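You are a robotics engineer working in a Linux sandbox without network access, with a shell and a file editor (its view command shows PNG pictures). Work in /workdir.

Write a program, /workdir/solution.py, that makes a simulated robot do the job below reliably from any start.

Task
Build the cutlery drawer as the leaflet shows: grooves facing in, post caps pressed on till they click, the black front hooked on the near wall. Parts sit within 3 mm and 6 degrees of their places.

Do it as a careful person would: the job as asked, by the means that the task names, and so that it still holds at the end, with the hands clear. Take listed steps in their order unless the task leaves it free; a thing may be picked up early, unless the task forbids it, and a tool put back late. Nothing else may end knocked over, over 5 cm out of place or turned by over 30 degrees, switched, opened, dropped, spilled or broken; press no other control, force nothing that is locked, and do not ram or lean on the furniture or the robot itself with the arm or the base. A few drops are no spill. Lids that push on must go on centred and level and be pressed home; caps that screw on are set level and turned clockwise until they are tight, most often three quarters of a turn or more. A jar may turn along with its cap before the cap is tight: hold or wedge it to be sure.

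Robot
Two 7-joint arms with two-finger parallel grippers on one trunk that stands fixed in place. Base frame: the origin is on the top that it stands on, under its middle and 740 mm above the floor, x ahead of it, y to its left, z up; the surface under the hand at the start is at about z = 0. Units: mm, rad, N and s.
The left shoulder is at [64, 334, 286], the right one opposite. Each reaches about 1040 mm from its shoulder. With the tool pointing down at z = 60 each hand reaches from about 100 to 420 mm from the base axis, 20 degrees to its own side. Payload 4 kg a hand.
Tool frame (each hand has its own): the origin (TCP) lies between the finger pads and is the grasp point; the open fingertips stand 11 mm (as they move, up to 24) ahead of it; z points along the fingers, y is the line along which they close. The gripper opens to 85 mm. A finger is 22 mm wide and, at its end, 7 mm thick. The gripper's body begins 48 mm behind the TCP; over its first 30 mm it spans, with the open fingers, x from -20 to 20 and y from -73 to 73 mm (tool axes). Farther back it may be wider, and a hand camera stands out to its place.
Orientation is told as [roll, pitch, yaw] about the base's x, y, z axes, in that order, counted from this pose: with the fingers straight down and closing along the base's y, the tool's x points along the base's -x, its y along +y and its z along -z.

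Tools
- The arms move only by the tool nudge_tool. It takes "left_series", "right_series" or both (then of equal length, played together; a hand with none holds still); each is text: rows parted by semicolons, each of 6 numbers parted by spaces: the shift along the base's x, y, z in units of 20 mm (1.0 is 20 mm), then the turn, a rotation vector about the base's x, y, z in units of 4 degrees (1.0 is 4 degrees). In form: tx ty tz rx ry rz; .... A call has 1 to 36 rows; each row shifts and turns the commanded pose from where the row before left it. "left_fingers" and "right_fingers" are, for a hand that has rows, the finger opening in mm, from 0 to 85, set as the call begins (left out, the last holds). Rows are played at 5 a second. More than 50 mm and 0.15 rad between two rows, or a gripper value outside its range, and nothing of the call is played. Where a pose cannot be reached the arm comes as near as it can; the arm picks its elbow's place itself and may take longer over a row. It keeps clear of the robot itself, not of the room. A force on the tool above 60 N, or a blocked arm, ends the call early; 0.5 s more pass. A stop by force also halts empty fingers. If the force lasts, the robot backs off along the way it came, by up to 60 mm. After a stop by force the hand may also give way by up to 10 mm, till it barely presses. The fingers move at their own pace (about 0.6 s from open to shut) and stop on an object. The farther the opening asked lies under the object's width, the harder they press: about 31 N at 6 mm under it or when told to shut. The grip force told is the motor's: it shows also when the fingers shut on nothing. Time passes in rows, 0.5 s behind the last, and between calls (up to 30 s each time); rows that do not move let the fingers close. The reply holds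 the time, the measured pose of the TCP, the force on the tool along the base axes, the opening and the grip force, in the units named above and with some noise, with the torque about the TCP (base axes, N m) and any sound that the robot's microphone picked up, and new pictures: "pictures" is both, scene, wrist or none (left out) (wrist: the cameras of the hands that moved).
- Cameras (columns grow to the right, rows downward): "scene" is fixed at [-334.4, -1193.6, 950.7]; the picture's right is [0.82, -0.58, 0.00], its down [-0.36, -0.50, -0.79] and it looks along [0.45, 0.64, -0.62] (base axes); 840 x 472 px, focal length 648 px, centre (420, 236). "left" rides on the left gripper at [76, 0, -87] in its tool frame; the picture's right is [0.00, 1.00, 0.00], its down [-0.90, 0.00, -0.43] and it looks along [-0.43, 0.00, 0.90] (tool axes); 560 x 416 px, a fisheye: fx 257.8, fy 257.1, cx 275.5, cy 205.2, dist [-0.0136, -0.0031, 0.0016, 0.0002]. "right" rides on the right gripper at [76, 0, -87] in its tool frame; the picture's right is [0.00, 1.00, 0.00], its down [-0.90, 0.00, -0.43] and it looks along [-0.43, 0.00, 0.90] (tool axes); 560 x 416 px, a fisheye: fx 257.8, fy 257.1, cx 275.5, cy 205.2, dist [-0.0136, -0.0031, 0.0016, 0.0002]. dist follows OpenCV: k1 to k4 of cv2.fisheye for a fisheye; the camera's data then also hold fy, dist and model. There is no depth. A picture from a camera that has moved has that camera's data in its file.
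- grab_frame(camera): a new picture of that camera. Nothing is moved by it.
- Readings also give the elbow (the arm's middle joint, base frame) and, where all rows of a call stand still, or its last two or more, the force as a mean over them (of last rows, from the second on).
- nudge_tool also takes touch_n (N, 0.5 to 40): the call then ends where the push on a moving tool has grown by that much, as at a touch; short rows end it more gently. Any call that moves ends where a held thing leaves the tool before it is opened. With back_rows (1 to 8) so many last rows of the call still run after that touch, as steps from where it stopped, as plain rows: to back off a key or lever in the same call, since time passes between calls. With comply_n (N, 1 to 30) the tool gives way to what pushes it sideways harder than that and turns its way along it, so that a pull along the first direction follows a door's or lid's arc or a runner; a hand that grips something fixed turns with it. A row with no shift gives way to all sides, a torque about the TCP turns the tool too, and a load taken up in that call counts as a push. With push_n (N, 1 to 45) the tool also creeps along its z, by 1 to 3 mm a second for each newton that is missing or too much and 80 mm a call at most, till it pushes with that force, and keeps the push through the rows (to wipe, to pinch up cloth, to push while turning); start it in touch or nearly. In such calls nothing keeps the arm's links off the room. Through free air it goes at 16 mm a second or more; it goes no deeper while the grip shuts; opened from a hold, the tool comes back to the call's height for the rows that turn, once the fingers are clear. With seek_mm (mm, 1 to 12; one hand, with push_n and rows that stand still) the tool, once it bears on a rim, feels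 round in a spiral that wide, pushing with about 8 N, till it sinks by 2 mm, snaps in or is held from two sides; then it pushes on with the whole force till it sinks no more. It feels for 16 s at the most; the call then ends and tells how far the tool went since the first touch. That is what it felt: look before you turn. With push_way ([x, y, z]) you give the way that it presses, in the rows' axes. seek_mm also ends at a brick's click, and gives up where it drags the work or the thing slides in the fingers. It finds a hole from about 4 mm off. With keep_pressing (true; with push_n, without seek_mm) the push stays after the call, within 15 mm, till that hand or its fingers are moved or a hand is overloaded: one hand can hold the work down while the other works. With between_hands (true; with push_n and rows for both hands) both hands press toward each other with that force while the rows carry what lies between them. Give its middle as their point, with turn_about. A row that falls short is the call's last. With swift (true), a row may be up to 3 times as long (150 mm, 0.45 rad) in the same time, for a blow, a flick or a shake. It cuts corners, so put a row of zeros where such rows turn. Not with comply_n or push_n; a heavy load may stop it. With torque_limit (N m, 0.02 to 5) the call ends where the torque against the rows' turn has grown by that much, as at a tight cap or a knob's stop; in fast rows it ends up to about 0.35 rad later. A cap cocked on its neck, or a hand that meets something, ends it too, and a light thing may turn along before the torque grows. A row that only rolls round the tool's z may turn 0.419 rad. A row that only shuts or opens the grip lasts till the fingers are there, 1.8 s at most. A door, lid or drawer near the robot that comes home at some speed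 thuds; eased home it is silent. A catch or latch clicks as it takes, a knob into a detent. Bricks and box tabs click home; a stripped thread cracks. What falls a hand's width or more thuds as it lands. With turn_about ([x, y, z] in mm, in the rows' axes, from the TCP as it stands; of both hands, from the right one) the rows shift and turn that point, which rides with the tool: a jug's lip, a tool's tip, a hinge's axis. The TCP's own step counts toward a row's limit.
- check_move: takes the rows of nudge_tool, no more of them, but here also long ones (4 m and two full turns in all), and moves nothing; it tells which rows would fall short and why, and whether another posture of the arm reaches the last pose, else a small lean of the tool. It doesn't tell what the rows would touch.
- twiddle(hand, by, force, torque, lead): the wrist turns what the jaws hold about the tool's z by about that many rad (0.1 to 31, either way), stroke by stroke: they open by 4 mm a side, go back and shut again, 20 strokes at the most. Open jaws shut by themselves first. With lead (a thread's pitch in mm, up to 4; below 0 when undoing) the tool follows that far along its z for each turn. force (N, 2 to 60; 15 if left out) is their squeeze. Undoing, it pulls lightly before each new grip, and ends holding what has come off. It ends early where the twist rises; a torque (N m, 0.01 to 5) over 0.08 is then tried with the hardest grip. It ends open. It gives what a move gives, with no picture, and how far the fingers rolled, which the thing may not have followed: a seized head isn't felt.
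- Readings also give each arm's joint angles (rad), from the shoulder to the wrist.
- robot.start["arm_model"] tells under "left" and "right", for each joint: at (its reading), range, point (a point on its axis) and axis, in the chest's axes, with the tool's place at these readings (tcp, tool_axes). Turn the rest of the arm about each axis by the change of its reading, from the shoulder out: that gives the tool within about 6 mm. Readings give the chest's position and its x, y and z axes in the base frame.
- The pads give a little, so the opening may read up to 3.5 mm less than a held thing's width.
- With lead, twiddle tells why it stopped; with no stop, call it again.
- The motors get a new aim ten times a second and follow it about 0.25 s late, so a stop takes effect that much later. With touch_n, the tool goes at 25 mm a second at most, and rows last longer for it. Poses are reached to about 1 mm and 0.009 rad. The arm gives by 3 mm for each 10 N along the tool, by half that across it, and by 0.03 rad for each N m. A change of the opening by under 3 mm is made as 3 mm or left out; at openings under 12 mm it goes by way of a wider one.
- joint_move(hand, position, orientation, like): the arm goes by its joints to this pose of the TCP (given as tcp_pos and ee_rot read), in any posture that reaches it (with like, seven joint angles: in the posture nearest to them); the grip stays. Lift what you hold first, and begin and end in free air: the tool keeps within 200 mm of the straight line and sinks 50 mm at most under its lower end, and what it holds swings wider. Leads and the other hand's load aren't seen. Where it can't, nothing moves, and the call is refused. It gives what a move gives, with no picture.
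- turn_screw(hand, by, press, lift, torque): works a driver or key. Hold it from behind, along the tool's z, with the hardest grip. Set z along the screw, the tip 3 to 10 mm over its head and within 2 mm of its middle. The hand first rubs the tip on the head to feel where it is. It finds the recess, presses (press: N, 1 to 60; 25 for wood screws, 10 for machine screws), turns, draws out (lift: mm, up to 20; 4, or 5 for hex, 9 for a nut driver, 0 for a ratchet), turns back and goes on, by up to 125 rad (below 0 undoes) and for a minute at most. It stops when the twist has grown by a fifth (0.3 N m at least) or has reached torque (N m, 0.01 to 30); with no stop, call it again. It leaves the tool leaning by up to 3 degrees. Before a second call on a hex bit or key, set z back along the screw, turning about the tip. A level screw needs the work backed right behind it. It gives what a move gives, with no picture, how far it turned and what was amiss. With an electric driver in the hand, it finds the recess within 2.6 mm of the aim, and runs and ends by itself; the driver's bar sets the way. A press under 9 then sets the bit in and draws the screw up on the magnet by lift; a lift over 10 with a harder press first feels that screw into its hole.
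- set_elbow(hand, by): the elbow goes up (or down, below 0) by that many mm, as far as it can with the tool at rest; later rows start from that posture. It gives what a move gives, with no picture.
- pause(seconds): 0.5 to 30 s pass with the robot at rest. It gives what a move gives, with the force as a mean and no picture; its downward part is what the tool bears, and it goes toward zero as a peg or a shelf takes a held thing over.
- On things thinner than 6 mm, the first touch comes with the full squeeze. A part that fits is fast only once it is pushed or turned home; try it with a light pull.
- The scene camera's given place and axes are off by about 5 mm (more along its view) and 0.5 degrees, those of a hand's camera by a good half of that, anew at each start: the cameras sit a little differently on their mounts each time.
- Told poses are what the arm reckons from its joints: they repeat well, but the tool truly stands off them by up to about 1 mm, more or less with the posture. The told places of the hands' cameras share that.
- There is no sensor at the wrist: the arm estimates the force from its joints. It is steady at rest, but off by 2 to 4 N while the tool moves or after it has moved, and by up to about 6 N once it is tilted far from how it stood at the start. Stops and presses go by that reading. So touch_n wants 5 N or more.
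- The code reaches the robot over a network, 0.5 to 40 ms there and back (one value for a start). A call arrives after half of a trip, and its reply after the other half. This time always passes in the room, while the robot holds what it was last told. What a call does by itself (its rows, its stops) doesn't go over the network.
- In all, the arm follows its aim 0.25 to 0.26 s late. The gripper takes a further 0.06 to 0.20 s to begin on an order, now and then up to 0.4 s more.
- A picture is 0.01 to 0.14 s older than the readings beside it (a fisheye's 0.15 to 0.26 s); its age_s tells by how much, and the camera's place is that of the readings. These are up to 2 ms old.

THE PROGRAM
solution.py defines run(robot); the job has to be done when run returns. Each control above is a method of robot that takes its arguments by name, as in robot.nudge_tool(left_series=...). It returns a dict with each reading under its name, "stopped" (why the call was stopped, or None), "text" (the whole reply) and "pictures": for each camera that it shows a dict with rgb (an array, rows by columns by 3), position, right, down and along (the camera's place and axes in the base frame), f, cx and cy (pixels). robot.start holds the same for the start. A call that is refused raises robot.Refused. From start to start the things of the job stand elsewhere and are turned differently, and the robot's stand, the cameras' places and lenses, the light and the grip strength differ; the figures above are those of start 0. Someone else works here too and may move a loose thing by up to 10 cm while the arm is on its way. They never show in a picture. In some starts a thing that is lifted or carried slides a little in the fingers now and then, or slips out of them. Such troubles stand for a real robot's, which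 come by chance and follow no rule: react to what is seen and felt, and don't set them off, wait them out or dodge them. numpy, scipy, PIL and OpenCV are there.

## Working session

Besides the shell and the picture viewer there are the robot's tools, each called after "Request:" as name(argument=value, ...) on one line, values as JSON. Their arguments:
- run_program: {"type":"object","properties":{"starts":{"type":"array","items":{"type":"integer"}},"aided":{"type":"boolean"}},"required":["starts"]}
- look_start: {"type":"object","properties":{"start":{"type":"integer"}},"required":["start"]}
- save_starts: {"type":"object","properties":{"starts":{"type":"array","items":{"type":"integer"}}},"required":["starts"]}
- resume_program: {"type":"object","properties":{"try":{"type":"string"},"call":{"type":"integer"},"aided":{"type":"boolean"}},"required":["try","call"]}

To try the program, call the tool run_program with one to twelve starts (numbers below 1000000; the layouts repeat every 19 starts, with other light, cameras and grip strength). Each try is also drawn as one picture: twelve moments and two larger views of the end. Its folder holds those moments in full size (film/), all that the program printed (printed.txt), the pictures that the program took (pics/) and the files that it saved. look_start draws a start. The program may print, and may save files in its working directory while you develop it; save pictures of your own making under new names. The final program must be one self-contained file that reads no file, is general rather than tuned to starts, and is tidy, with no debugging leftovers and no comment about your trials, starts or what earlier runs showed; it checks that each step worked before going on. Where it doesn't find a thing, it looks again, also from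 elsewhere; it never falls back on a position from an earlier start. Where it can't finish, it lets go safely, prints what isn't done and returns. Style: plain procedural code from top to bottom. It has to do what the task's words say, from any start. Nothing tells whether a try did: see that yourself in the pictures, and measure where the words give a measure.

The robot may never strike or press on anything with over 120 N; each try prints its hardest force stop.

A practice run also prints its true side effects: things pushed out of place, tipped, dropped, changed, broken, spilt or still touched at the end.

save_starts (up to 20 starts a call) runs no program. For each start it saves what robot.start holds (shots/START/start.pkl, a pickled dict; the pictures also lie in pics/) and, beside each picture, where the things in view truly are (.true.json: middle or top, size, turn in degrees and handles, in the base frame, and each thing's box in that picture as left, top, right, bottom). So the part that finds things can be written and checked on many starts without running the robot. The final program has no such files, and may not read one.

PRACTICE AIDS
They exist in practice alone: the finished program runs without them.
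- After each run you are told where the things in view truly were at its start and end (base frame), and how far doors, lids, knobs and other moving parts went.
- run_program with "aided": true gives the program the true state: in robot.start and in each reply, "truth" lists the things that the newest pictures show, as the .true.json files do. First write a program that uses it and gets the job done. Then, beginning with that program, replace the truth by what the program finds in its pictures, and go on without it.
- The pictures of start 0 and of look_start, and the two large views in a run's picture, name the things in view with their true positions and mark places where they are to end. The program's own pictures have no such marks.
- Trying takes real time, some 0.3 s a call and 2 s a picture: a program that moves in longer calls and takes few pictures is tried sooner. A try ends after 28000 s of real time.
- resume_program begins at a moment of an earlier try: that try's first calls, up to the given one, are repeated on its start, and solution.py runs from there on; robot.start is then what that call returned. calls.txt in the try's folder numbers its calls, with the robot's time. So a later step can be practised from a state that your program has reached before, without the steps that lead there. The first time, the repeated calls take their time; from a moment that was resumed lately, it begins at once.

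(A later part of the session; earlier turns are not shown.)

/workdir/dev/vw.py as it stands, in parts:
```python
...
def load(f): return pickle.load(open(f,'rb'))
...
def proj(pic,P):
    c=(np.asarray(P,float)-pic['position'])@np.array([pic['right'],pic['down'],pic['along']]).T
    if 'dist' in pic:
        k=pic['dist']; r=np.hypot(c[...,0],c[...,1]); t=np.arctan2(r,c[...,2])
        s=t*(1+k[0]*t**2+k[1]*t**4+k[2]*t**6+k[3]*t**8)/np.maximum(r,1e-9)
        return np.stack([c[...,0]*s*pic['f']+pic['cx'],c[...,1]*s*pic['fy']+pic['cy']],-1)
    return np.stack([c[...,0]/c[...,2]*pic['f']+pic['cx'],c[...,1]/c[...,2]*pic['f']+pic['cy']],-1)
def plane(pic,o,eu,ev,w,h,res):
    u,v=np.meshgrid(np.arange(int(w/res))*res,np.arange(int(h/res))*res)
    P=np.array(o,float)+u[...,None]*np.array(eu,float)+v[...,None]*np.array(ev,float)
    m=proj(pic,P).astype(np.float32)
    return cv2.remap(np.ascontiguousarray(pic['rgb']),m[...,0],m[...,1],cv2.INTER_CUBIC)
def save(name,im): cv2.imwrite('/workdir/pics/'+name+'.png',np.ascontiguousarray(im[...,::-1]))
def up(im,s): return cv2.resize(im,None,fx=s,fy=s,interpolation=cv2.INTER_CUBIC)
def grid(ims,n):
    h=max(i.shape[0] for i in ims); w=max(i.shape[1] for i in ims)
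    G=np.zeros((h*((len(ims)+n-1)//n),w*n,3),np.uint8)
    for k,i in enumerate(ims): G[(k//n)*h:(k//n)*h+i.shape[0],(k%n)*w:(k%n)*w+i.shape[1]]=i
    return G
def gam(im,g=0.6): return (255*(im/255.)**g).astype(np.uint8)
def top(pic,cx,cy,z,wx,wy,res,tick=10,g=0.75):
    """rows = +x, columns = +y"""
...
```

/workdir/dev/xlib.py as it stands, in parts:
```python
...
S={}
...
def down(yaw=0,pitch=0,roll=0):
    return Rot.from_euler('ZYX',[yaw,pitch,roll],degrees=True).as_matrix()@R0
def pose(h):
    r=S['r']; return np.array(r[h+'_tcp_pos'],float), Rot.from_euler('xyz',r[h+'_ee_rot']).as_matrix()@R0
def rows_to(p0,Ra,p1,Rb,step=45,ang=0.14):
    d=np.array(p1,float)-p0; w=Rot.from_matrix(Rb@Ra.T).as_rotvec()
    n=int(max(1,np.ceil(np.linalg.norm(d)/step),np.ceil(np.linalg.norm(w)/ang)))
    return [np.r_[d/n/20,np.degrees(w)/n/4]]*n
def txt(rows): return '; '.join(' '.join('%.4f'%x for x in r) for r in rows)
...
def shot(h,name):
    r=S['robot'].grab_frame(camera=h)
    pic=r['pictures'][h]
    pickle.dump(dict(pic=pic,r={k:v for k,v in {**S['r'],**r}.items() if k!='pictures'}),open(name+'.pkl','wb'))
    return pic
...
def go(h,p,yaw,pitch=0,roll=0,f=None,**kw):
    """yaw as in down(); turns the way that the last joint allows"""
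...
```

View /workdir/pics/a.png

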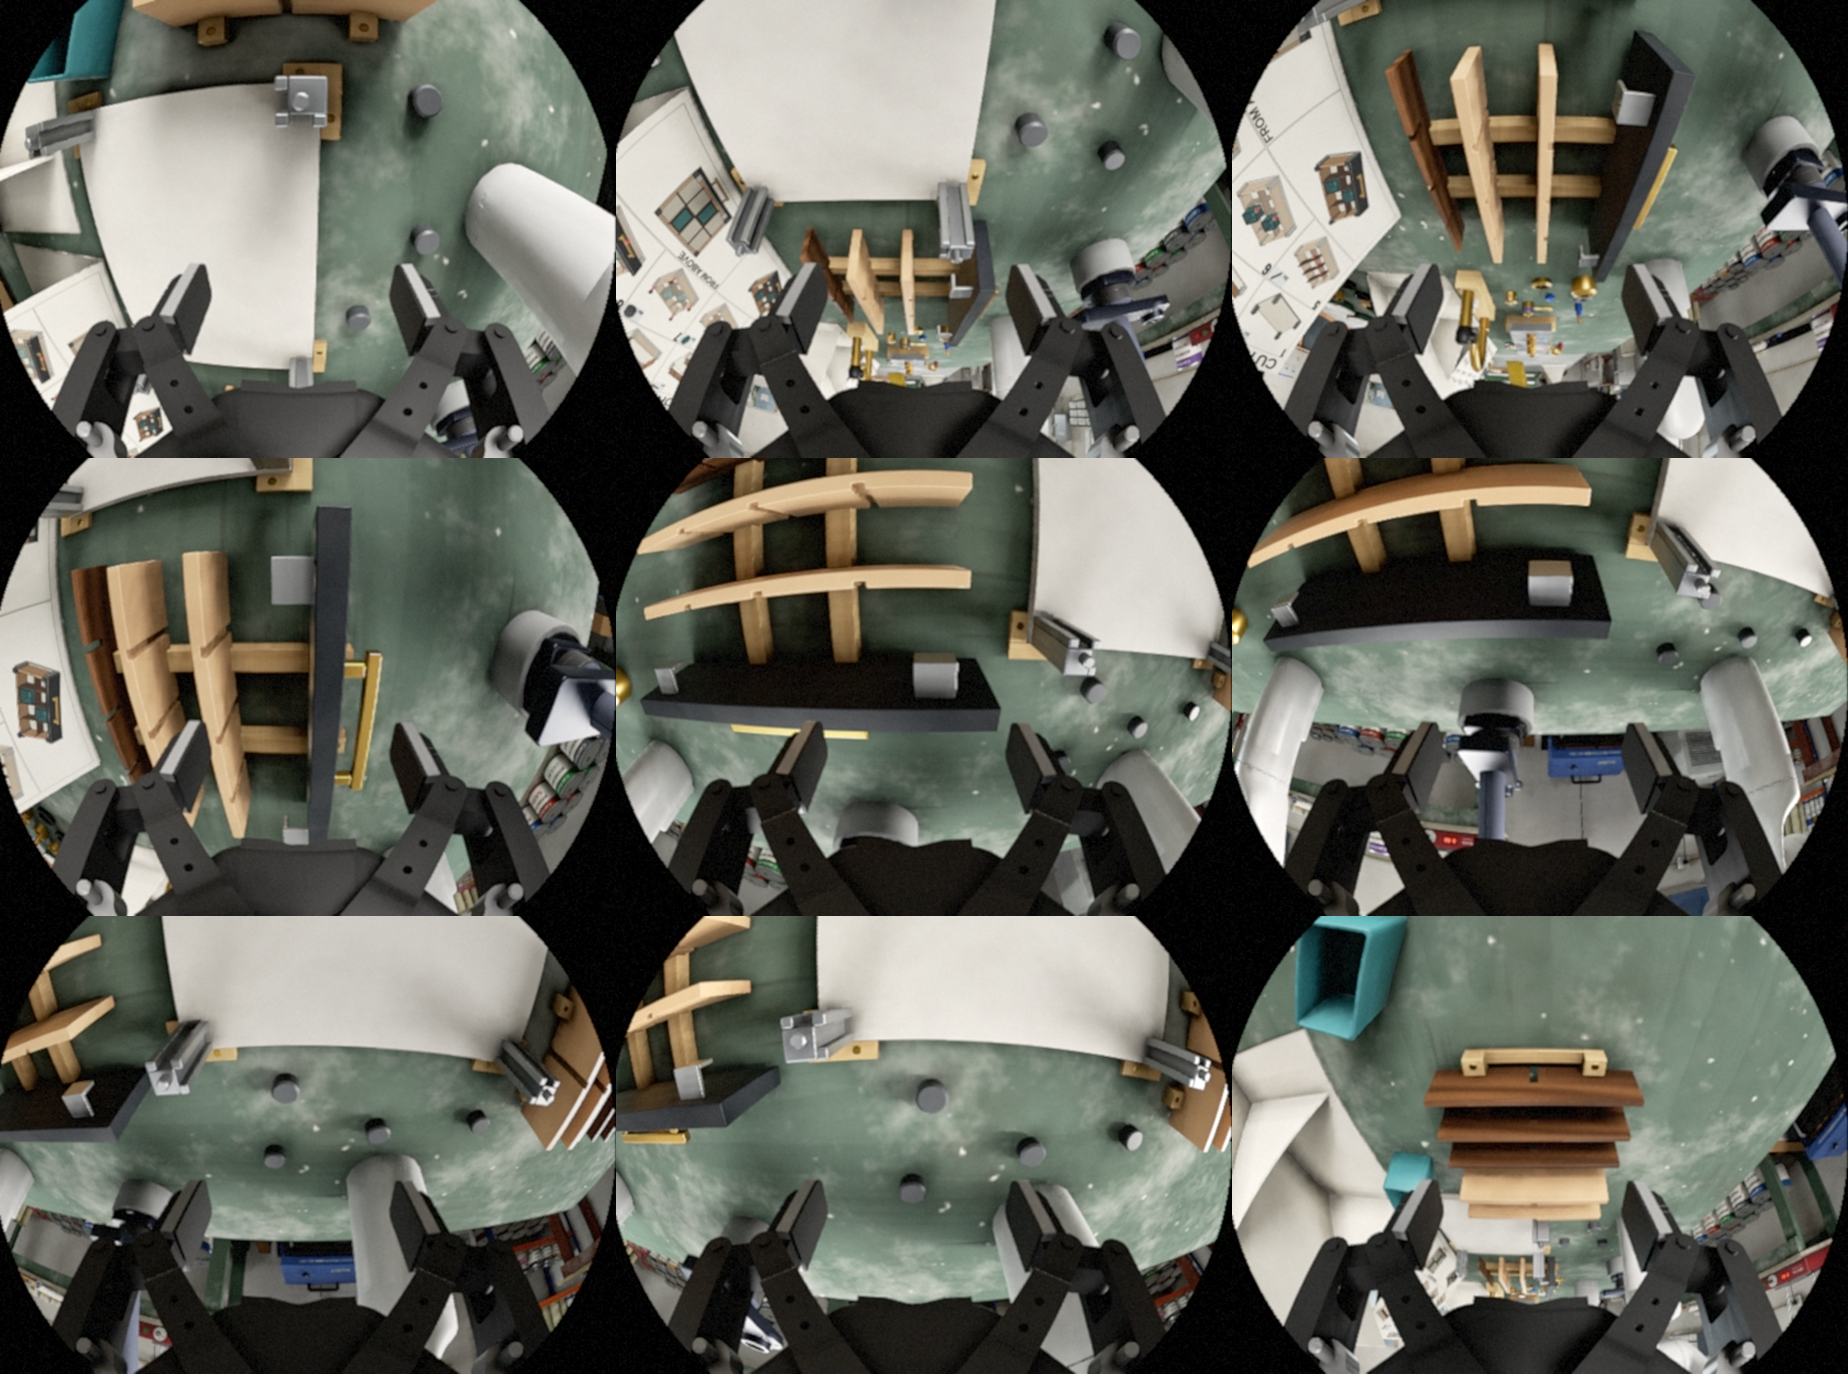

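```bash
cd /workdir/dev; cat > cal0.py <<'E'
from vw import *
from scipy.spatial.transform import Rotation as Rot
from scipy.optimize import least_squares
from scipy.ndimage import map_coordinates, gaussian_filter1d
def corr(pic,c):
    A=np.array([pic['right'],pic['down'],pic['along']]); q=dict(pic)
    q['position']=pic['position']+c[3:6]@A; q['right'],q['down'],q['along']=Rot.from_rotvec(c[:3]).as_matrix()@A
    return q
def fingers(uv):
    u,v=uv.T; return (v>235)|(np.hypot(u-280,v-208)>270)|(v<6)
def measure(pic,P,T,rng):
    uv=proj(pic,P); t=proj(pic,P+T)-uv; t/=np.linalg.norm(t,axis=1)[:,None]; n=np.c_[-t[:,1],t[:,0]]
    s=np.arange(-rng-2,rng+2.01,0.25); a=np.arange(-2,3)
    G=uv[:,None,None]+n[:,None,None]*s[None,:,None,None]+t[:,None,None]*a[None,None,:,None]
    im=pic['rgb'].astype(np.float32)
    prof=cv2.remap(im,G[...,0].reshape(len(P),-1).astype(np.float32),G[...,1].reshape(len(P),-1).astype(np.float32),cv2.INTER_CUBIC).reshape(len(P),len(s),len(a),3).mean(2)
    g=np.linalg.norm(gaussian_filter1d(prof,2.5,axis=1,order=1),axis=2)*4
    k=g[:,8:-8].argmax(1)+8; i=np.arange(len(P))
    d=(g[i,k-1]-g[i,k+1])/(2*(g[i,k-1]-2*g[i,k]+g[i,k+1])-1e-9)
    return uv+n*(s[k]+0.25*np.clip(d,-1,1))[:,None],n,g[i,k],~fingers(uv)
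if __name__=='__main__':
    d='../runs/005_start3'
    names=['c0','c1','c2','c3','c4','c5','c6','p0','p1','k1','f0','f1','f2','r0']
    pics={n:load(f'{d}/{n}.pkl')['pic'] for n in names}
    def model(x,name):
        zx,hx,hy=x[6:9]; P=[];T=[];O=[]
        cam=pics[name]['position']
        if name[0] in 'cp':
          for s in(-1,1):
            if s*(cam[0]-340)<100:
              for y in np.arange(-100,101,8): P.append([340+s*hx,-280+y,zx]);T.append([0,1,0]);O.append([s,0,0])
            if s*(cam[1]+280)<140:
              for y in np.arange(-60,61,8): P.append([340+y,-280+s*hy,zx]);T.append([1,0,0]);O.append([0,s,0])
        if name[0] in 'f':
          for cx in (290,345):
            for s in(-1,1):
              if s*(cam[0]-cx)<3:
                for y in np.r_[-115:-70:5,-10:-9,70:115:5]: P.append([cx+5*s,45+y,64]);T.append([0,1,0]);O.append([s,0,0])
        if name[0] in 'r':
          for cy in (-480,-524):
            for y in np.r_[-75:-10:5,10:75:5]: P.append([260+y,cy+5,64]);T.append([1,0,0]);O.append([0,1,0])
        return np.array(P,float).reshape(-1,3),np.array(T,float).reshape(-1,3),np.array(O,float).reshape(-1,3)
    x=np.r_[np.zeros(6),10,102,142,0]
    for rng in (8,5,3,2,2):
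        M={}
        for n in names:
            P,T,O=model(x,n)
            if len(P): 
                q=corr(pics[n],x); m=measure(q,P,T,rng); M[n]=m+(np.sign(((proj(q,P+O)-proj(q,P))*m[1]).sum(1)),)
        def res(x,split=False):
            out={}
            for n,(m,nn,g,ok,sg) in M.items():
                P,T,O=model(x,n); out[n]=((((proj(corr(pics[n],x),P)-m)*nn).sum(1)*sg+x[9])[ok&(g>8)])
            return out if split else np.concatenate(list(out.values()))
        x=least_squares(res,x,loss='cauchy',f_scale=0.4,x_scale=[.001]*3+[1]*6+[.3]).x
        print(np.round(np.degrees(x[:3]),3),np.round(x[3:],2),np.median(abs(res(x))))
    for n,r in res(x,True).items(): print(n,len(r),np.round(np.percentile(r,[10,50,90]),2))
    np.save('cal3.npy',x[:6])
E
python3 cal0.py
```

```text
[0.354 0.12  0.287] [ 2.4500e+00  6.5000e-01 -2.8200e+00  1.3010e+01  1.0188e+02  1.4182e+02
 -6.0000e-02] 0.2583706426010975
[0.351 0.114 0.29 ] [ 2.4400e+00  6.7000e-01 -2.8300e+00  1.3010e+01  1.0187e+02  1.4183e+02
 -5.0000e-02] 0.26847623918628133
[0.352 0.114 0.291] [ 2.4400e+00  6.7000e-01 -2.8400e+00  1.3010e+01  1.0187e+02  1.4182e+02
 -4.0000e-02] 0.2695457288169096
[0.352 0.114 0.291] [ 2.4400e+00  6.7000e-01 -2.8400e+00  1.3010e+01  1.0187e+02  1.4182e+02
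 -5.0000e-02] 0.2674930500765632
[0.352 0.114 0.291] [ 2.4400e+00  6.7000e-01 -2.8400e+00  1.3010e+01  1.0187e+02  1.4182e+02
 -5.0000e-02] 0.26875399006172473
c0 40 [-1.26  0.01  0.16]
c1 67 [-0.39  0.29  0.74]
c2 49 [-0.3   0.42  0.94]
c3 84 [-0.21  0.02  0.32]
c4 58 [-0.06  0.08  0.83]
c5 67 [-0.66 -0.23  0.79]
c6 49 [-0.34 -0.    0.68]
p0 41 [-0.34 -0.12  0.16]
p1 48 [-0.61 -0.09  0.11]
f0 38 [-0.85 -0.09  0.42]
f1 18 [-0.35 -0.11  0.18]
f2 29 [-0.09  0.03  0.25]Traceback (most recent call last):
  File "/workdir/dev/cal0.py", line 57, in <module>
    for n,r in res(x,True).items(): print(n,len(r),np.round(np.percentile(r,[10,50,90]),2))
                                                            ~~~~~~~~~~~~~^^^^^^^^^^^^^^
    return _quantile_unchecked(
        a, q, axis, out, overwrite_input, method, keepdims, weights)
    return _ureduce(a,
                    func=_quantile_ureduce_func,
    ...<5 lines>...
                    overwrite_input=overwrite_input,
                    method=method)
    r = func(a, **kwargs)
    result = _quantile(arr,
                       quantiles=q,
    ...<2 lines>...
                       out=out,
                       weights=wgt)
    slices_having_nans = np.isnan(arr[-1, ...])
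                                  ~~~^^^^^^^^^
IndexError: index -1 is out of bounds for axis 0 with size 0
```

```bash
cd /workdir/dev; python3 -c "
from cal0 import *
d='../runs/005_start3'; c=np.load('cal3.npy')
L=lambda n:corr(load(f'{d}/{n}.pkl')['pic'],c)
ims=[]
for z in (72,80):
  for n,cc in (('p0',(250,-410)),('c6',(250,-410)),('k1',(250,-150)),('c1',(430,-150))):
    ims.append(top(L(n),*cc,z,40,40,0.1,tick=2,g=0.9))
save('a',grid(ims,4))
ims=[top(L('f1'),222,-35,84,70,140,0.125,5,0.6),top(L('f1'),222,-35,66,70,140,0.125,5,0.6)]
save('b',grid(ims,1))
"
```

```text
Traceback (most recent call last):
  File "<string>", line 3, in <module>
    d='../runs/005_start3'; c=np.load('cal3.npy')
                              ~~~~~~~^^^^^^^^^^^^
FileNotFoundError: [Errno 2] No such file or directory: 'cal3.npy'
```

View /workdir/pics/a.png

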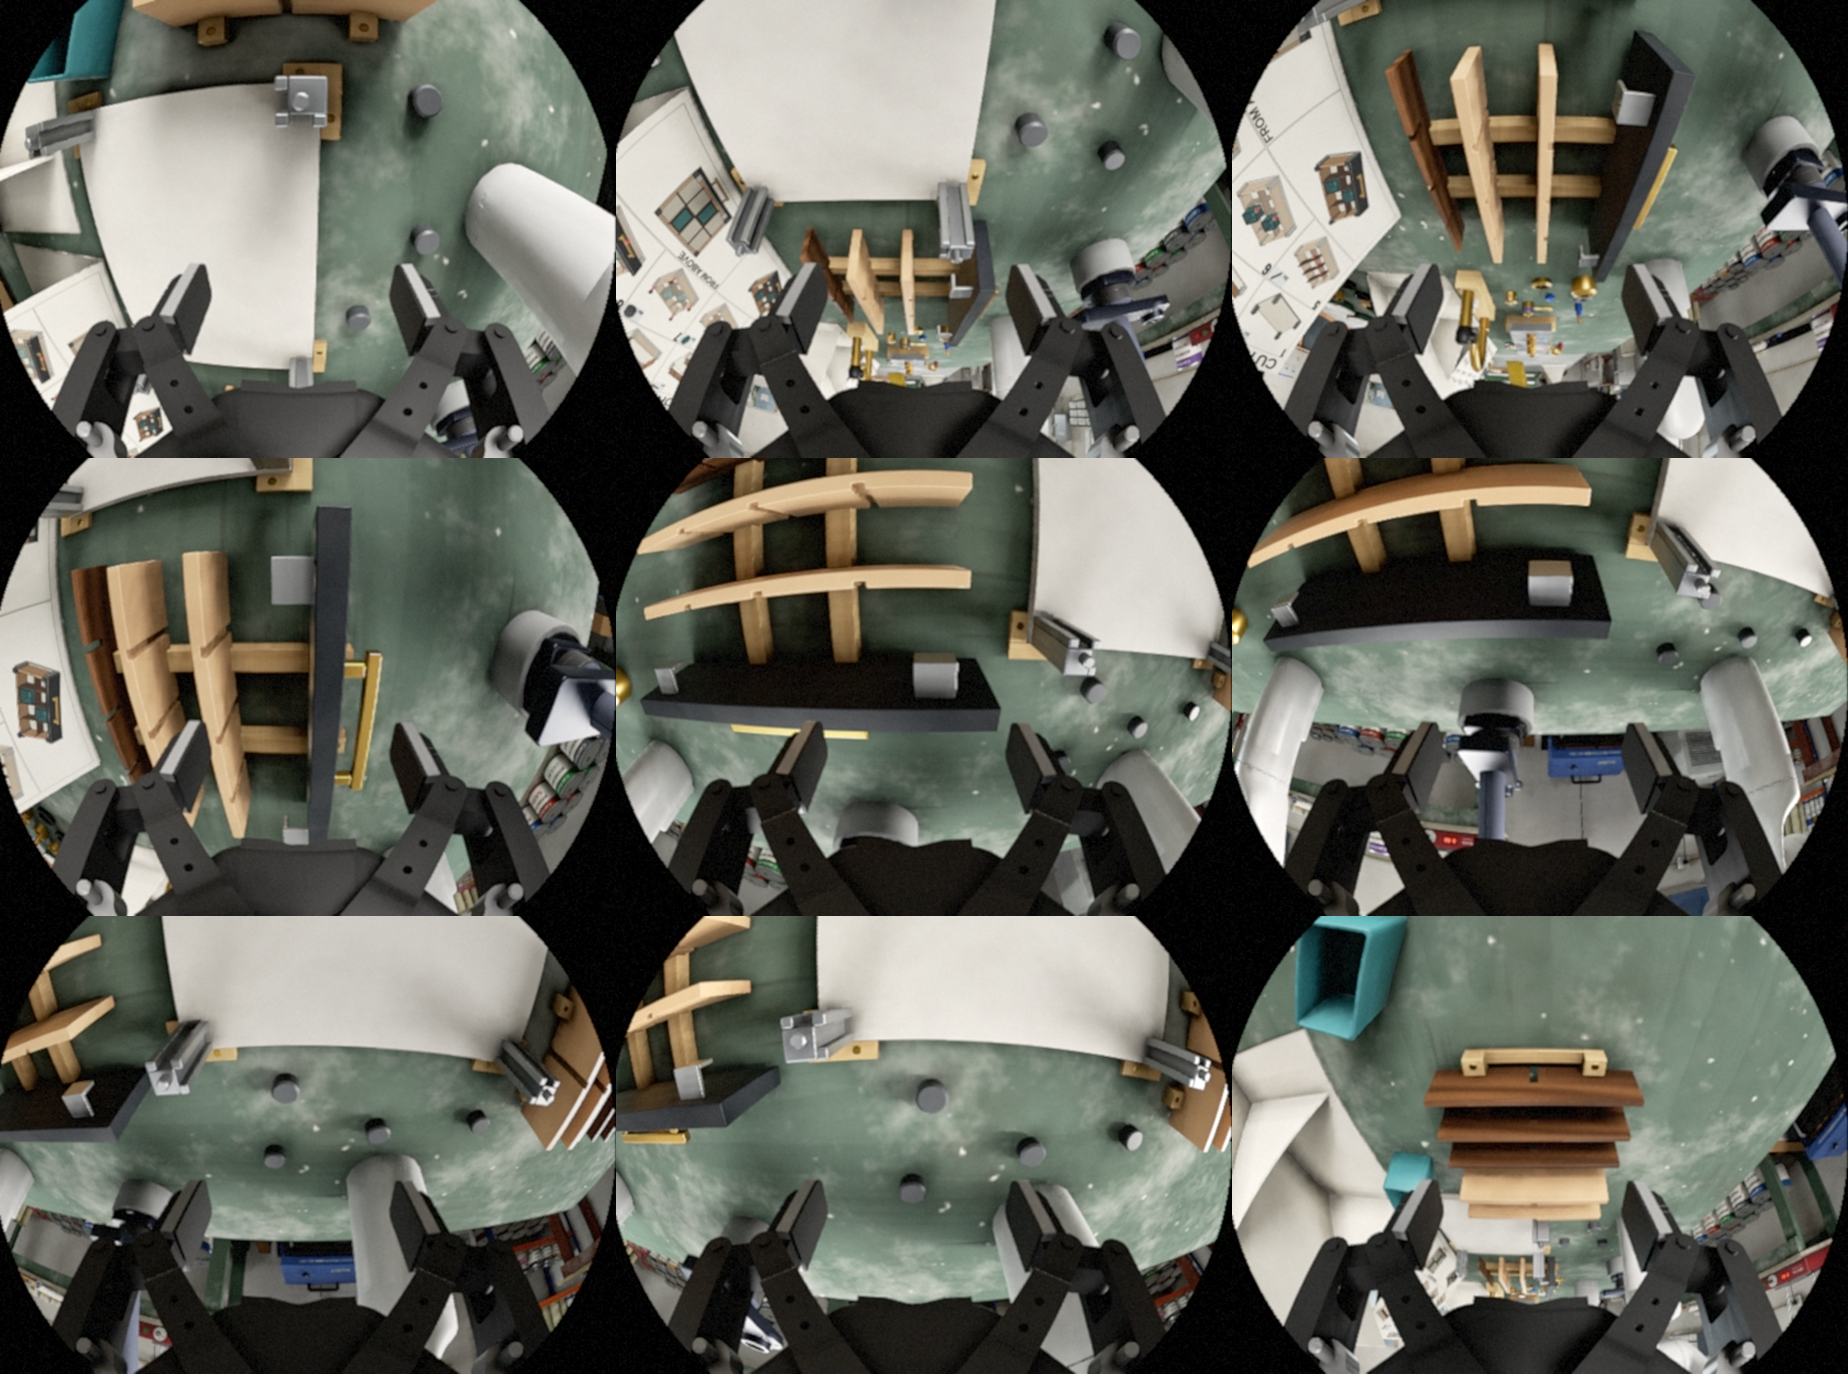

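View /workdir/pics/b.png

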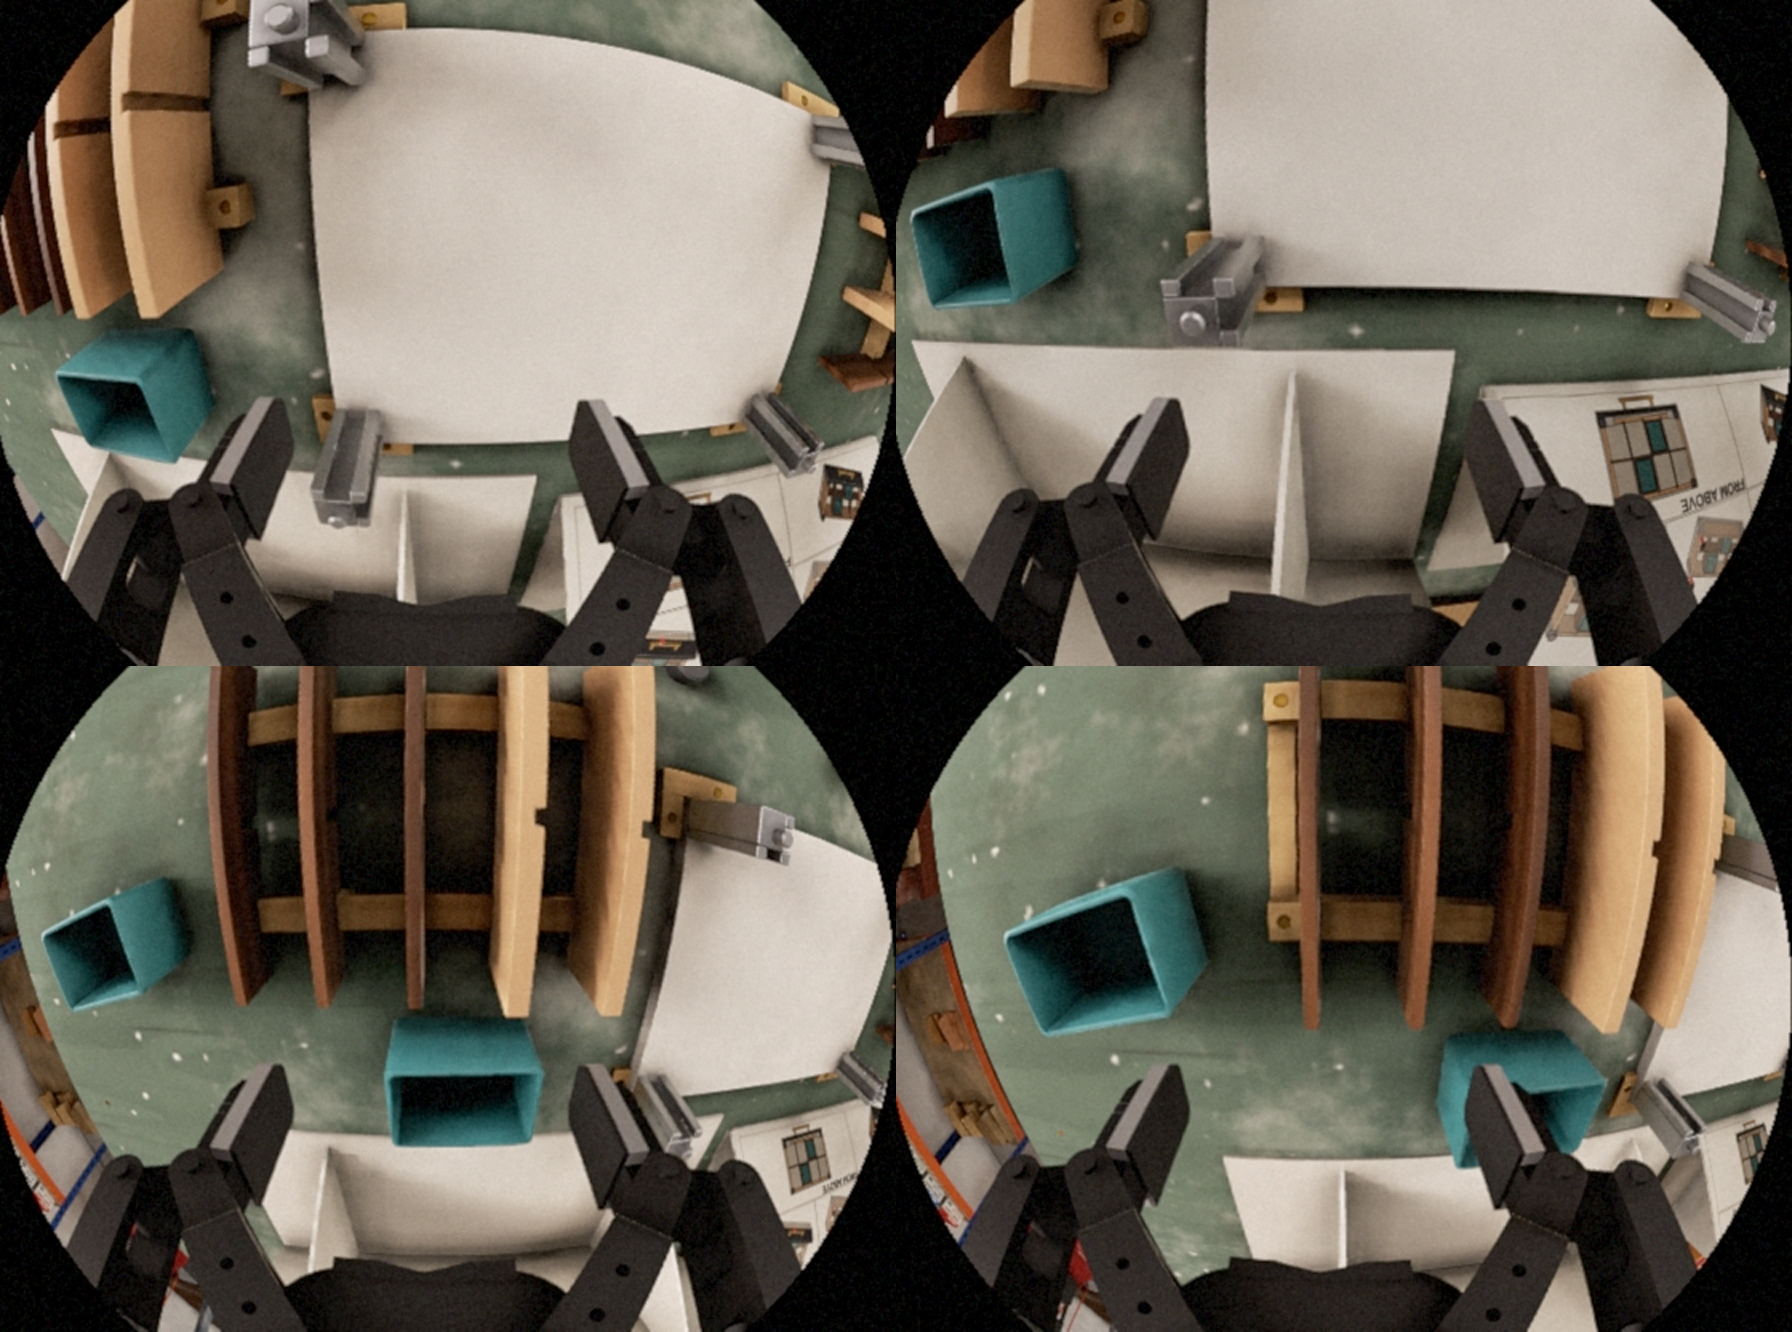

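```bash
cd /workdir/dev; sed -i '/np.percentile/d' cal0.py; python3 cal0.py >/dev/null; python3 -c "
from cal0 import *
d='../runs/005_start3'; c=np.load('cal3.npy')
L=lambda n:corr(load(f'{d}/{n}.pkl')['pic'],c)
ims=[]
for z in (72,80):
  for n,cc in (('p0',(250,-410)),('c6',(250,-410)),('k1',(250,-150)),('c1',(430,-150))):
    ims.append(top(L(n),*cc,z,40,40,0.125,tick=5,g=0.9))
ims2=[top(L('f1'),222,-55,84,60,100,0.16,5,0.6),top(L('f1'),222,-55,66,60,100,0.16,5,0.6)]
save('a',grid([grid(ims,4),grid(ims2,2)],1)[:1020])
"
```

```text
(no output)
```

View /workdir/pics/a.png

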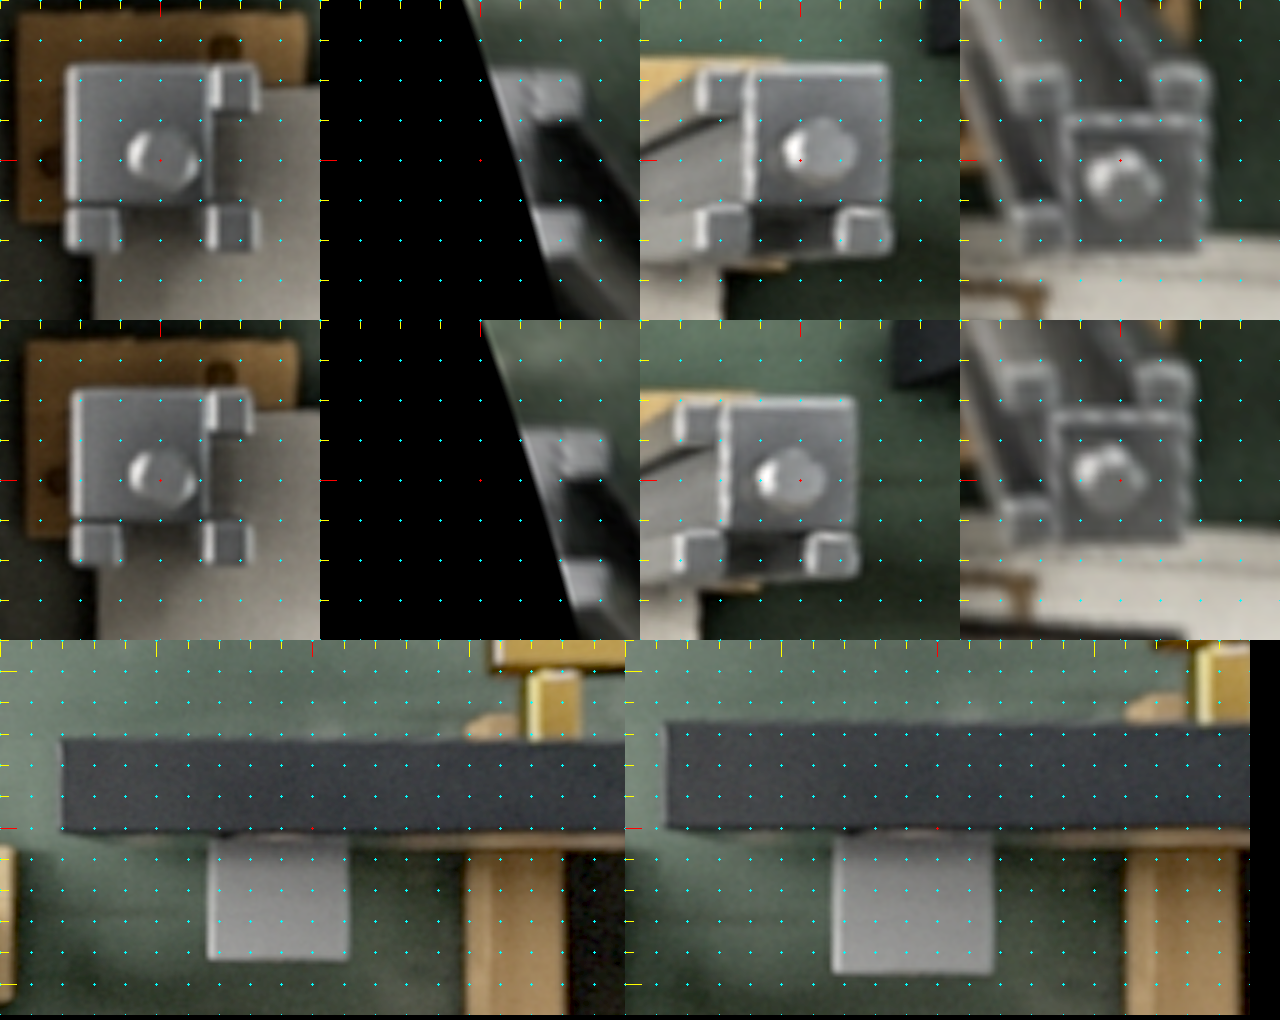

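```bash
cd /workdir/dev; cat >> vw.py <<'E'
def side(pic,c,eu,w,h,res,tick=5,g=0.6):
    eu=np.array(eu,float); o=np.array(c,float)-eu*w/2+np.array([0,0,h/2])
    im=gam(plane(pic,o,eu,[0,0,-1],w,h,res),g).copy()
    for k in range(-40,41):
        for j in range(-40,41):
            cv2.circle(im,(int(round((w/2+k*tick)/res)),int(round((h/2+j*tick)/res))),1,(255,0,0) if j==0 or k==0 else (0,255,255),-1)
    return im
E
python3 -c "
from cal0 import *
d='../runs/005_start3'; c=np.load('cal3.npy')
L=lambda n:corr(load(f'{d}/{n}.pkl')['pic'],c)
ims=[side(L('f3'),[222.5,-60,50],[0,1,0],90,100,0.2,5,0.45),side(L('f3'),[245,-60,50],[0,1,0],90,100,0.2,5,0.5),side(L('k0'),[225,-72.5,50],[1,0,0],90,100,0.2),side(L('k1'),[225,-97,50],[1,0,0],90,100,0.2)]
ims2=[top(L('f2'),290,-20,64,30,180,0.2,5,0.9),side(L('r2'),[260,-659,25],[1,0,0],180,50,0.2,5,.8)]
save('a',grid([grid(ims,4),grid(ims2,2)],1)[:760])
"
```

```text
(no output)
```

View /workdir/pics/a.png

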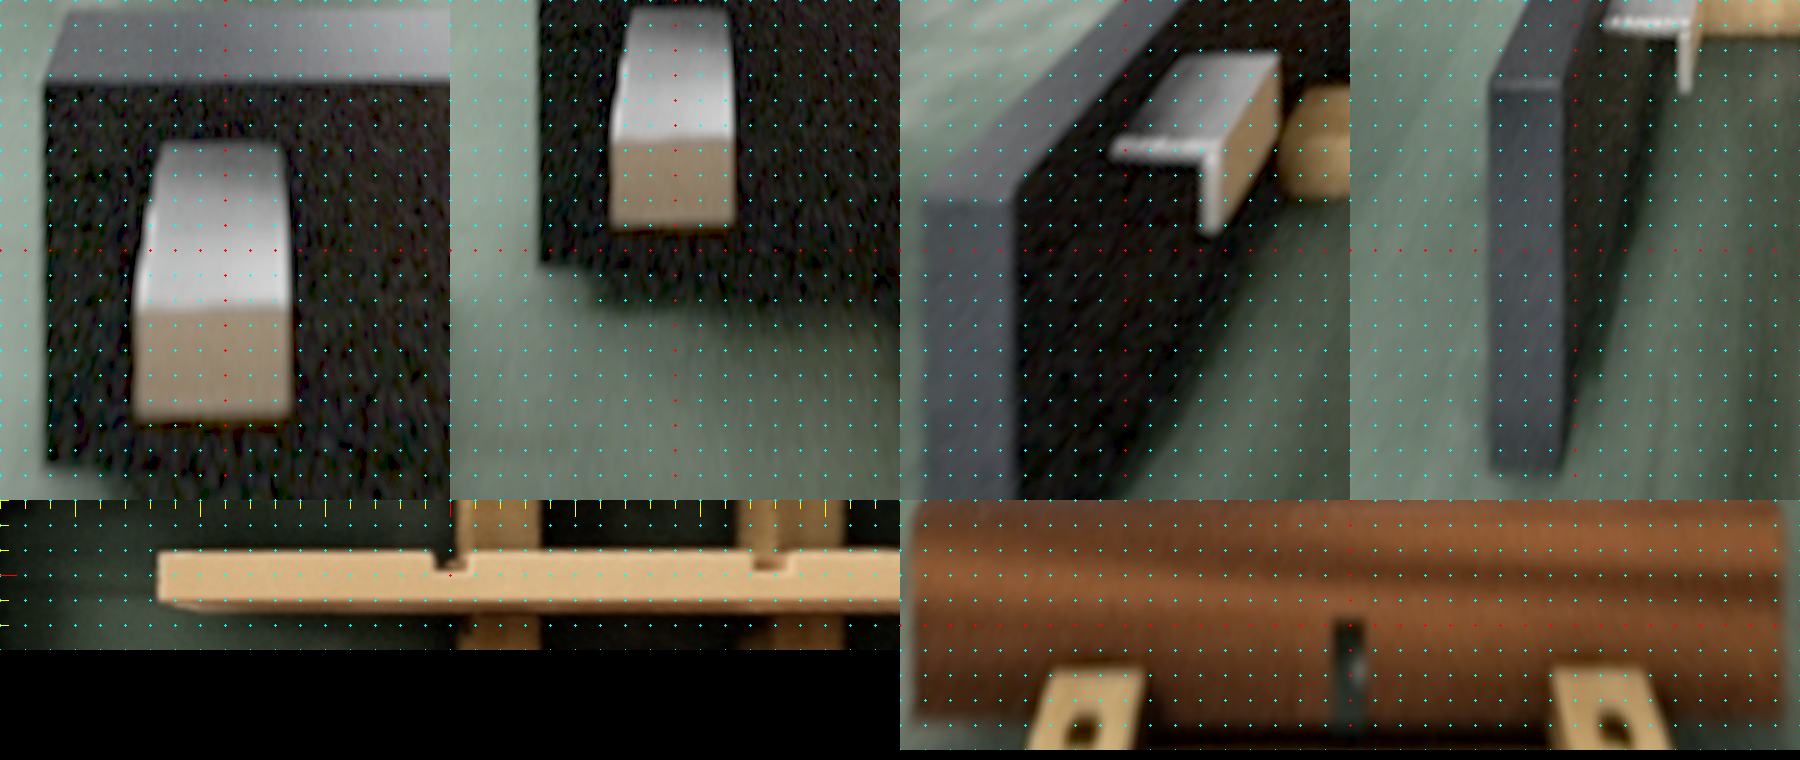

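```bash
cd /workdir; cat >> dev/xlib.py <<'E'
def raw(h,rows,f=None,**kw):
    A={h+'_series':txt(rows)}
    if f is not None: A[h+'_fingers']=f
    r=S['robot'].nudge_tool(**A,**kw); S['r']={**S['r'],**r}; return r
def err(h,p,R):
    p1,R1=pose(h); return np.round(np.r_[p1-p,np.degrees(Rot.from_matrix(R1@R.T).as_rotvec())],2)
def fine(h,p,R,n=3):
    for i in range(n):
        p0,Ra=pose(h); raw(h,rows_to(p0,Ra,p,R)); print('   fine',err(h,p,R),S['r'][h+'_ft_force'])
def extra(r): return [l for l in r['text'].split('\n') if not l.startswith(('left','right','time','chest'))]
E
cat > dev/x3.py <<'E'
def run(robot):
    S['robot']=robot; S['r']=robot.start
    go('right',[330,-300,300],0)
    h='left'
    go(h,[395,495,160],-90); shot(h,'h0')
    go(h,[395,495,110],-90,f=30); shot(h,'h1')
    P=np.array([395,495,110.]); R=down(-90)
    for i in range(3): raw(h,[np.zeros(6)]); print('zero',err(h,P,R))
    for i in range(6): raw(h,[np.r_[0.2/20,0,0,0,0,0]]); print('x+.2',err(h,P,R))
    for i in range(4): raw(h,[np.r_[0,0,0,0,0,0.1/4]]); print('yaw+.1',err(h,P,R))
    fine(h,P,R,4)
    go(h,[395,495,62],-90); fine(h,np.array([395,495,62.]),R,3)
    raw(h,[np.zeros(6)],f=0); print(S['r']['text'])
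    shot(h,'h2')
    go(h,[395,495,165],-90); shot(h,'h3')
    go(h,[480,170,165],-90); shot(h,'h4')
    P=np.array([480,170,135.]); go(h,P,-90); fine(h,P,R,3); shot(h,'h5')
    for i in range(6):
        P[2]-=2; raw(h,[np.r_[0,0,-1/20,0,0,0]]*2,touch_n=6); print('down',P[2],err(h,P,R),S['r'][h+'_ft_force'],S['r'][h+'_moment'],S['r']['stopped'])
    shot(h,'h6')
    r=raw(h,[np.r_[0,0,-5/20,0,0,0]]*12,touch_n=8); print(r['text'])
    shot(h,'h7')
    raw(h,[np.zeros(6)],f=30)
    go(h,[480,170,140],-90); shot(h,'h8')
E
cat dev/xlib.py dev/x3.py > solution.py
```

```text
(no output)
```

Request:
run_program(starts=[1])

```text
start 1: the program ran to its end; ended at 41 s after 49 calls; force stops 0; side effects: none; picture: runs/006_start1/film.png
truly, at the start (base frame, mm): long drawer wall middle [340.0, 495.0, 34.0], turned -90.0 degrees; short drawer wall middle [310.0, -30.0, 34.0], turned 180.0 degrees; drawer bin middle [274.0, -301.0, 28.0], turned 138.0 degrees; long drawer wall middle [395.0, 495.0, 34.0], turned -90.0 degrees; short drawer wall middle [310.0, -74.0, 34.0], turned 180.0 degrees; drawer bin middle [441.0, -242.0, 28.0], turned 180.0 degrees; long divider middle [450.0, 495.0, 25.0], turned -90.0 degrees; cross divider middle [310.0, -118.0, 25.0], turned 0.0 degrees; cross divider middle [310.0, -162.0, 25.0], turned 0.0 degrees; cross divider middle [310.0, -206.0, 25.0], turned 0.0 degrees; hook-on drawer front middle [262.0, 495.0, 44.0], turned -90.0 degrees; post cap middle [219.0, 272.0, 8.0], turned -124.0 degrees; post cap middle [186.0, 219.0, 8.0], turned -121.0 degrees; post cap middle [162.0, 147.0, 8.0], turned 109.0 degrees; post cap middle [223.0, 170.0, 8.0], turned 23.0 degrees; drawer bottom middle [390.0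, 170.0, 40.0], turned -90.0 degrees
truly, at the end (base frame, mm): long drawer wall middle [340.0, 495.0, 34.0], turned -90.0 degrees; short drawer wall middle [310.0, -30.0, 34.0], turned 180.0 degrees; drawer bin middle [274.0, -301.0, 28.0], turned 138.0 degrees; long drawer wall middle [480.0, 170.0, 42.0], turned -90.0 degrees; short drawer wall middle [310.0, -74.0, 34.0], turned 180.0 degrees; drawer bin middle [441.0, -242.0, 28.0], turned 180.0 degrees; long divider middle [450.0, 495.0, 25.0], turned -90.0 degrees; cross divider middle [310.0, -118.0, 25.0], turned 0.0 degrees; cross divider middle [310.0, -162.0, 25.0], turned 0.0 degrees; cross divider middle [310.0, -206.0, 25.0], turned 0.0 degrees; hook-on drawer front middle [262.0, 495.0, 44.0], turned -90.0 degrees; post cap middle [219.0, 272.0, 8.0], turned -124.0 degrees; post cap middle [186.0, 219.0, 8.0], turned -121.0 degrees; post cap middle [162.0, 147.0, 8.0], turned 109.0 degrees; post cap middle [223.0, 170.0, 8.0], turned 23.0 degrees; drawer bottom middle [390.0, 170.0, 40.0], turned -90.0 degrees
258, -0.07, 0.141, 1.95, 0.01, 1.26, 3.021]
right_elbow: [34.0, -341.9, 705.9]
left joints allow a turn about the tool's z of: [5.411, -3.142]
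chest position: [0.0, 0.2, 286.0]
chest axes: [[1.0, 0.0, 0.0], [0.0, 1.0, 0.0], [0.0, 0.0, 1.0]]
go left [395. 495. 165.] -90 err [-0.1  0.1 -0.2] [-0.    0.17  0.1 ] None F [0.1, -0.9, -1.6] w 10.0 36.8 t 24.9 q [-0.4  0.3  0.1  2.  -0.   0.8 -1.1] []
go left [480. 170. 165.] -90 err [-0.2  0.  -1.1] [0.23 0.29 0.22] None F [0.8, 0.6, -1.3] w 10.0 36.2 t 27.1 q [ 0.3  0.5 -0.   1.7  0.   1.  -2. ] []
go left [480. 170. 135.] -90 err [0.3 0.2 0.4] [-0.23 -0.29  0.22] None F [-0.8, 0.6, -1.3] w 10.0 36.6 t 27.8 q [ 0.3  0.5 -0.   1.8  0.   0.9 -2. ] []
   fine [-0.8   0.    0.2   0.12  0.29 -0.3 ] [-0.3, -0.4, -0.7]
   fine [ 0.3   0.   -0.1   0.23 -0.17  0.22] [-0.4, -0.6, -0.8]
   fine [ 0.2   0.5   0.6  -0.17  0.17 -0.18] [-0.8, 0.2, -0.5]
down 133.0 [ 0.6   0.3  -0.1  -0.17  0.17 -0.18] [-0.9, 1.1, -0.9] [-0.18, 0.02, 0.09] None
down 131.0 [ 0.1  -0.1  -0.6  -0.17  0.11 -0.18] [-0.3, 1.2, -0.3] [-0.18, 0.2, 0.11] None
down 129.0 [ 0.2  -0.2  -0.3  -0.17  0.17 -0.18] [-0.1, 1.2, -0.2] [-0.23, 0.27, 0.02] None
down 127.0 [ 0.2  -0.1   0.3  -0.17  0.17 -0.18] [-0.3, 0.8, -0.9] [-0.16, -0.03, -0.02] None
down 125.0 [ 0.4  -0.3   0.2  -0.17  0.11 -0.18] [-0.9, 0.4, -0.7] [-0.11, -0.17, -0.03] None
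down 123.0 [ 0.5  -0.2  -0.4  -0.17  0.17 -0.18] [-0.2, 0.5, -0.5] [-0.09, -0.05, -0.13] None
time_s: 38.5
left_tcp_pos: [480.3, 169.6, 70.0]
left_ee_rot: [-0.002, -0.004, -1.572]
left_ft_force: [-0.8, 0.5, 1.9]
left_moment: [0.2, 0.31, 0.08]
left_width: 10.0
left_grasp_force: 36.5
left_joint angles: [0.332, 0.642, -0.04, 1.815, 0.031, 0.688, -1.957]
left_elbow: [300.0, 253.0, 622.9]
right_tcp_pos: [330.7, -299.4, 299.9]
right_ee_rot: [0.0, 0.0, 0.0]
right_ft_force: [-0.8, 0.3, 1.9]
right_moment: [-0.01, -0.21, 0.05]
right_width: 85.2
right_grasp_force: 0.1
right_joint angles: [0.258, -0.07, 0.141, 1.95, 0.01, 1.26, 3.021]
right_elbow: [34.0, -341.9, 705.9]
left joints allow a turn about the tool's z of: [5.934, -2.094]
chest position: [0.0, 0.2, 286.0]
chest axes: [[1.0, 0.0, 0.0], [0.0, 1.0, 0.0], [0.0, 0.0, 1.0]]
stopped in row 12 (left hand): the force on the tool changed by as much as was asked; the commanded pose now lies on the row's line, as far along as the tool got
go left [480. 170. 140.] -90 err [0.2 1.2 0.5] [-0.23  0.   -0.18] None F [-0.1, 0.2, 0.3] w 30.4 0.1 t 40.5 q [ 0.3  0.5 -0.   1.8  0.   0.9 -1.9] []
```

```bash
cd /workdir; sed -n 2,24p runs/006_start1/printed.txt | cut -c1-150; sed -n 25,32p runs/006_start1/printed.txt | cut -c1-100;  cd dev;  python3 -c "
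from vw import *
d='../runs/006_start1'
save('a',grid([up(gam(load(f'{d}/{n}.pkl')['pic']['rgb'],0.8),1.0) for n in ('h0','h1','h2','h4','h5','h8')],3))
"
```

```text
go left [395. 495. 160.] -90 err [-0.2 -0.4 -0.6] [ 0.    0.11 -0.3 ] None F [1.8, 0.8, 0.4] w 85.2 0.0 t 6.0 q [-0.4  0.3  0.1  2.  -0.   0.8 -1.1] [
go left [395. 495. 110.] -90 err [ 0.3 -0.3  0.5] [-0.11  0.11  0.1 ] None F [0.5, -0.6, -0.9] w 30.4 0.0 t 7.4 q [-0.4  0.4  0.1  2.  -0.1  0.7 -1.1]
zero [ 0.4  -0.2   0.7  -0.11  0.11  0.1 ]
zero [ 0.4  -0.2   0.6  -0.11  0.11  0.1 ]
zero [ 0.4  -0.2   0.6  -0.11  0.11  0.1 ]
x+.2 [ 0.4  -0.2   0.7  -0.11  0.11  0.1 ]
x+.2 [ 0.4  -0.2   0.6  -0.11  0.11  0.1 ]
x+.2 [ 1.2   0.1   0.6  -0.11  0.11  0.1 ]
x+.2 [ 1.2   0.1   0.6  -0.11  0.11  0.1 ]
x+.2 [ 1.2   0.1   0.6  -0.11  0.11  0.1 ]
x+.2 [ 1.2   0.1   0.6  -0.11  0.11  0.1 ]
yaw+.1 [ 1.2   0.1   0.6  -0.11  0.11  0.1 ]
yaw+.1 [ 1.2   0.    0.6  -0.12  0.11  0.62]
yaw+.1 [ 1.2   0.    0.6  -0.12  0.11  0.62]
yaw+.1 [ 1.2   0.1   0.6  -0.12  0.11  0.62]
   fine [ 0.5  -0.2  -0.4   0.11 -0.4   0.1 ] [-0.5, 0.4, -0.7]
   fine [ 0.2  -0.4  -0.3  -0.11  0.11  0.1 ] [0.2, 0.7, -0.4]
   fine [-0.3   1.    1.2  -0.    0.11  0.1 ] [-0.1, 0.1, -0.8]
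   fine [ 0.4  -0.2  -0.3   0.    0.11 -0.41] [-0.5, -0.1, -0.7]
go left [395. 495.  62.] -90 err [-0.6  0.  -0.6] [0.  0.  0.1] None F [-0.2, 0.2, 0.1] w 30.4 0.0 t 20.4 q [-0.4  0.5  0.1  2.1 -0.1  0.5 -1. ] []
   fine [ 0.6   0.1   1.2   0.   -0.11  0.1 ] [-0.3, -0.1, -0.3]
   fine [-0.7  -0.3  -0.6   0.   -0.11  0.1 ] [0.6, 0.2, 0.1]
   fine [ 0.1   0.   -0.7   0.   -0.11  0.1 ] [0.4, -0.1, 0.1]
time_s: 23.6
left_tcp_pos: [395.3, 495.0, 62.3]
left_ee_rot: [0.002, 0.0, -1.578]
left_ft_force: [0.7, 0.2, 0.2]
left_mean force: [0.65, 0.26, 0.13]
left_moment: [-0.21, 0.11, 0.05]
left_width: 10.0
left_grasp_force: 36.9
```

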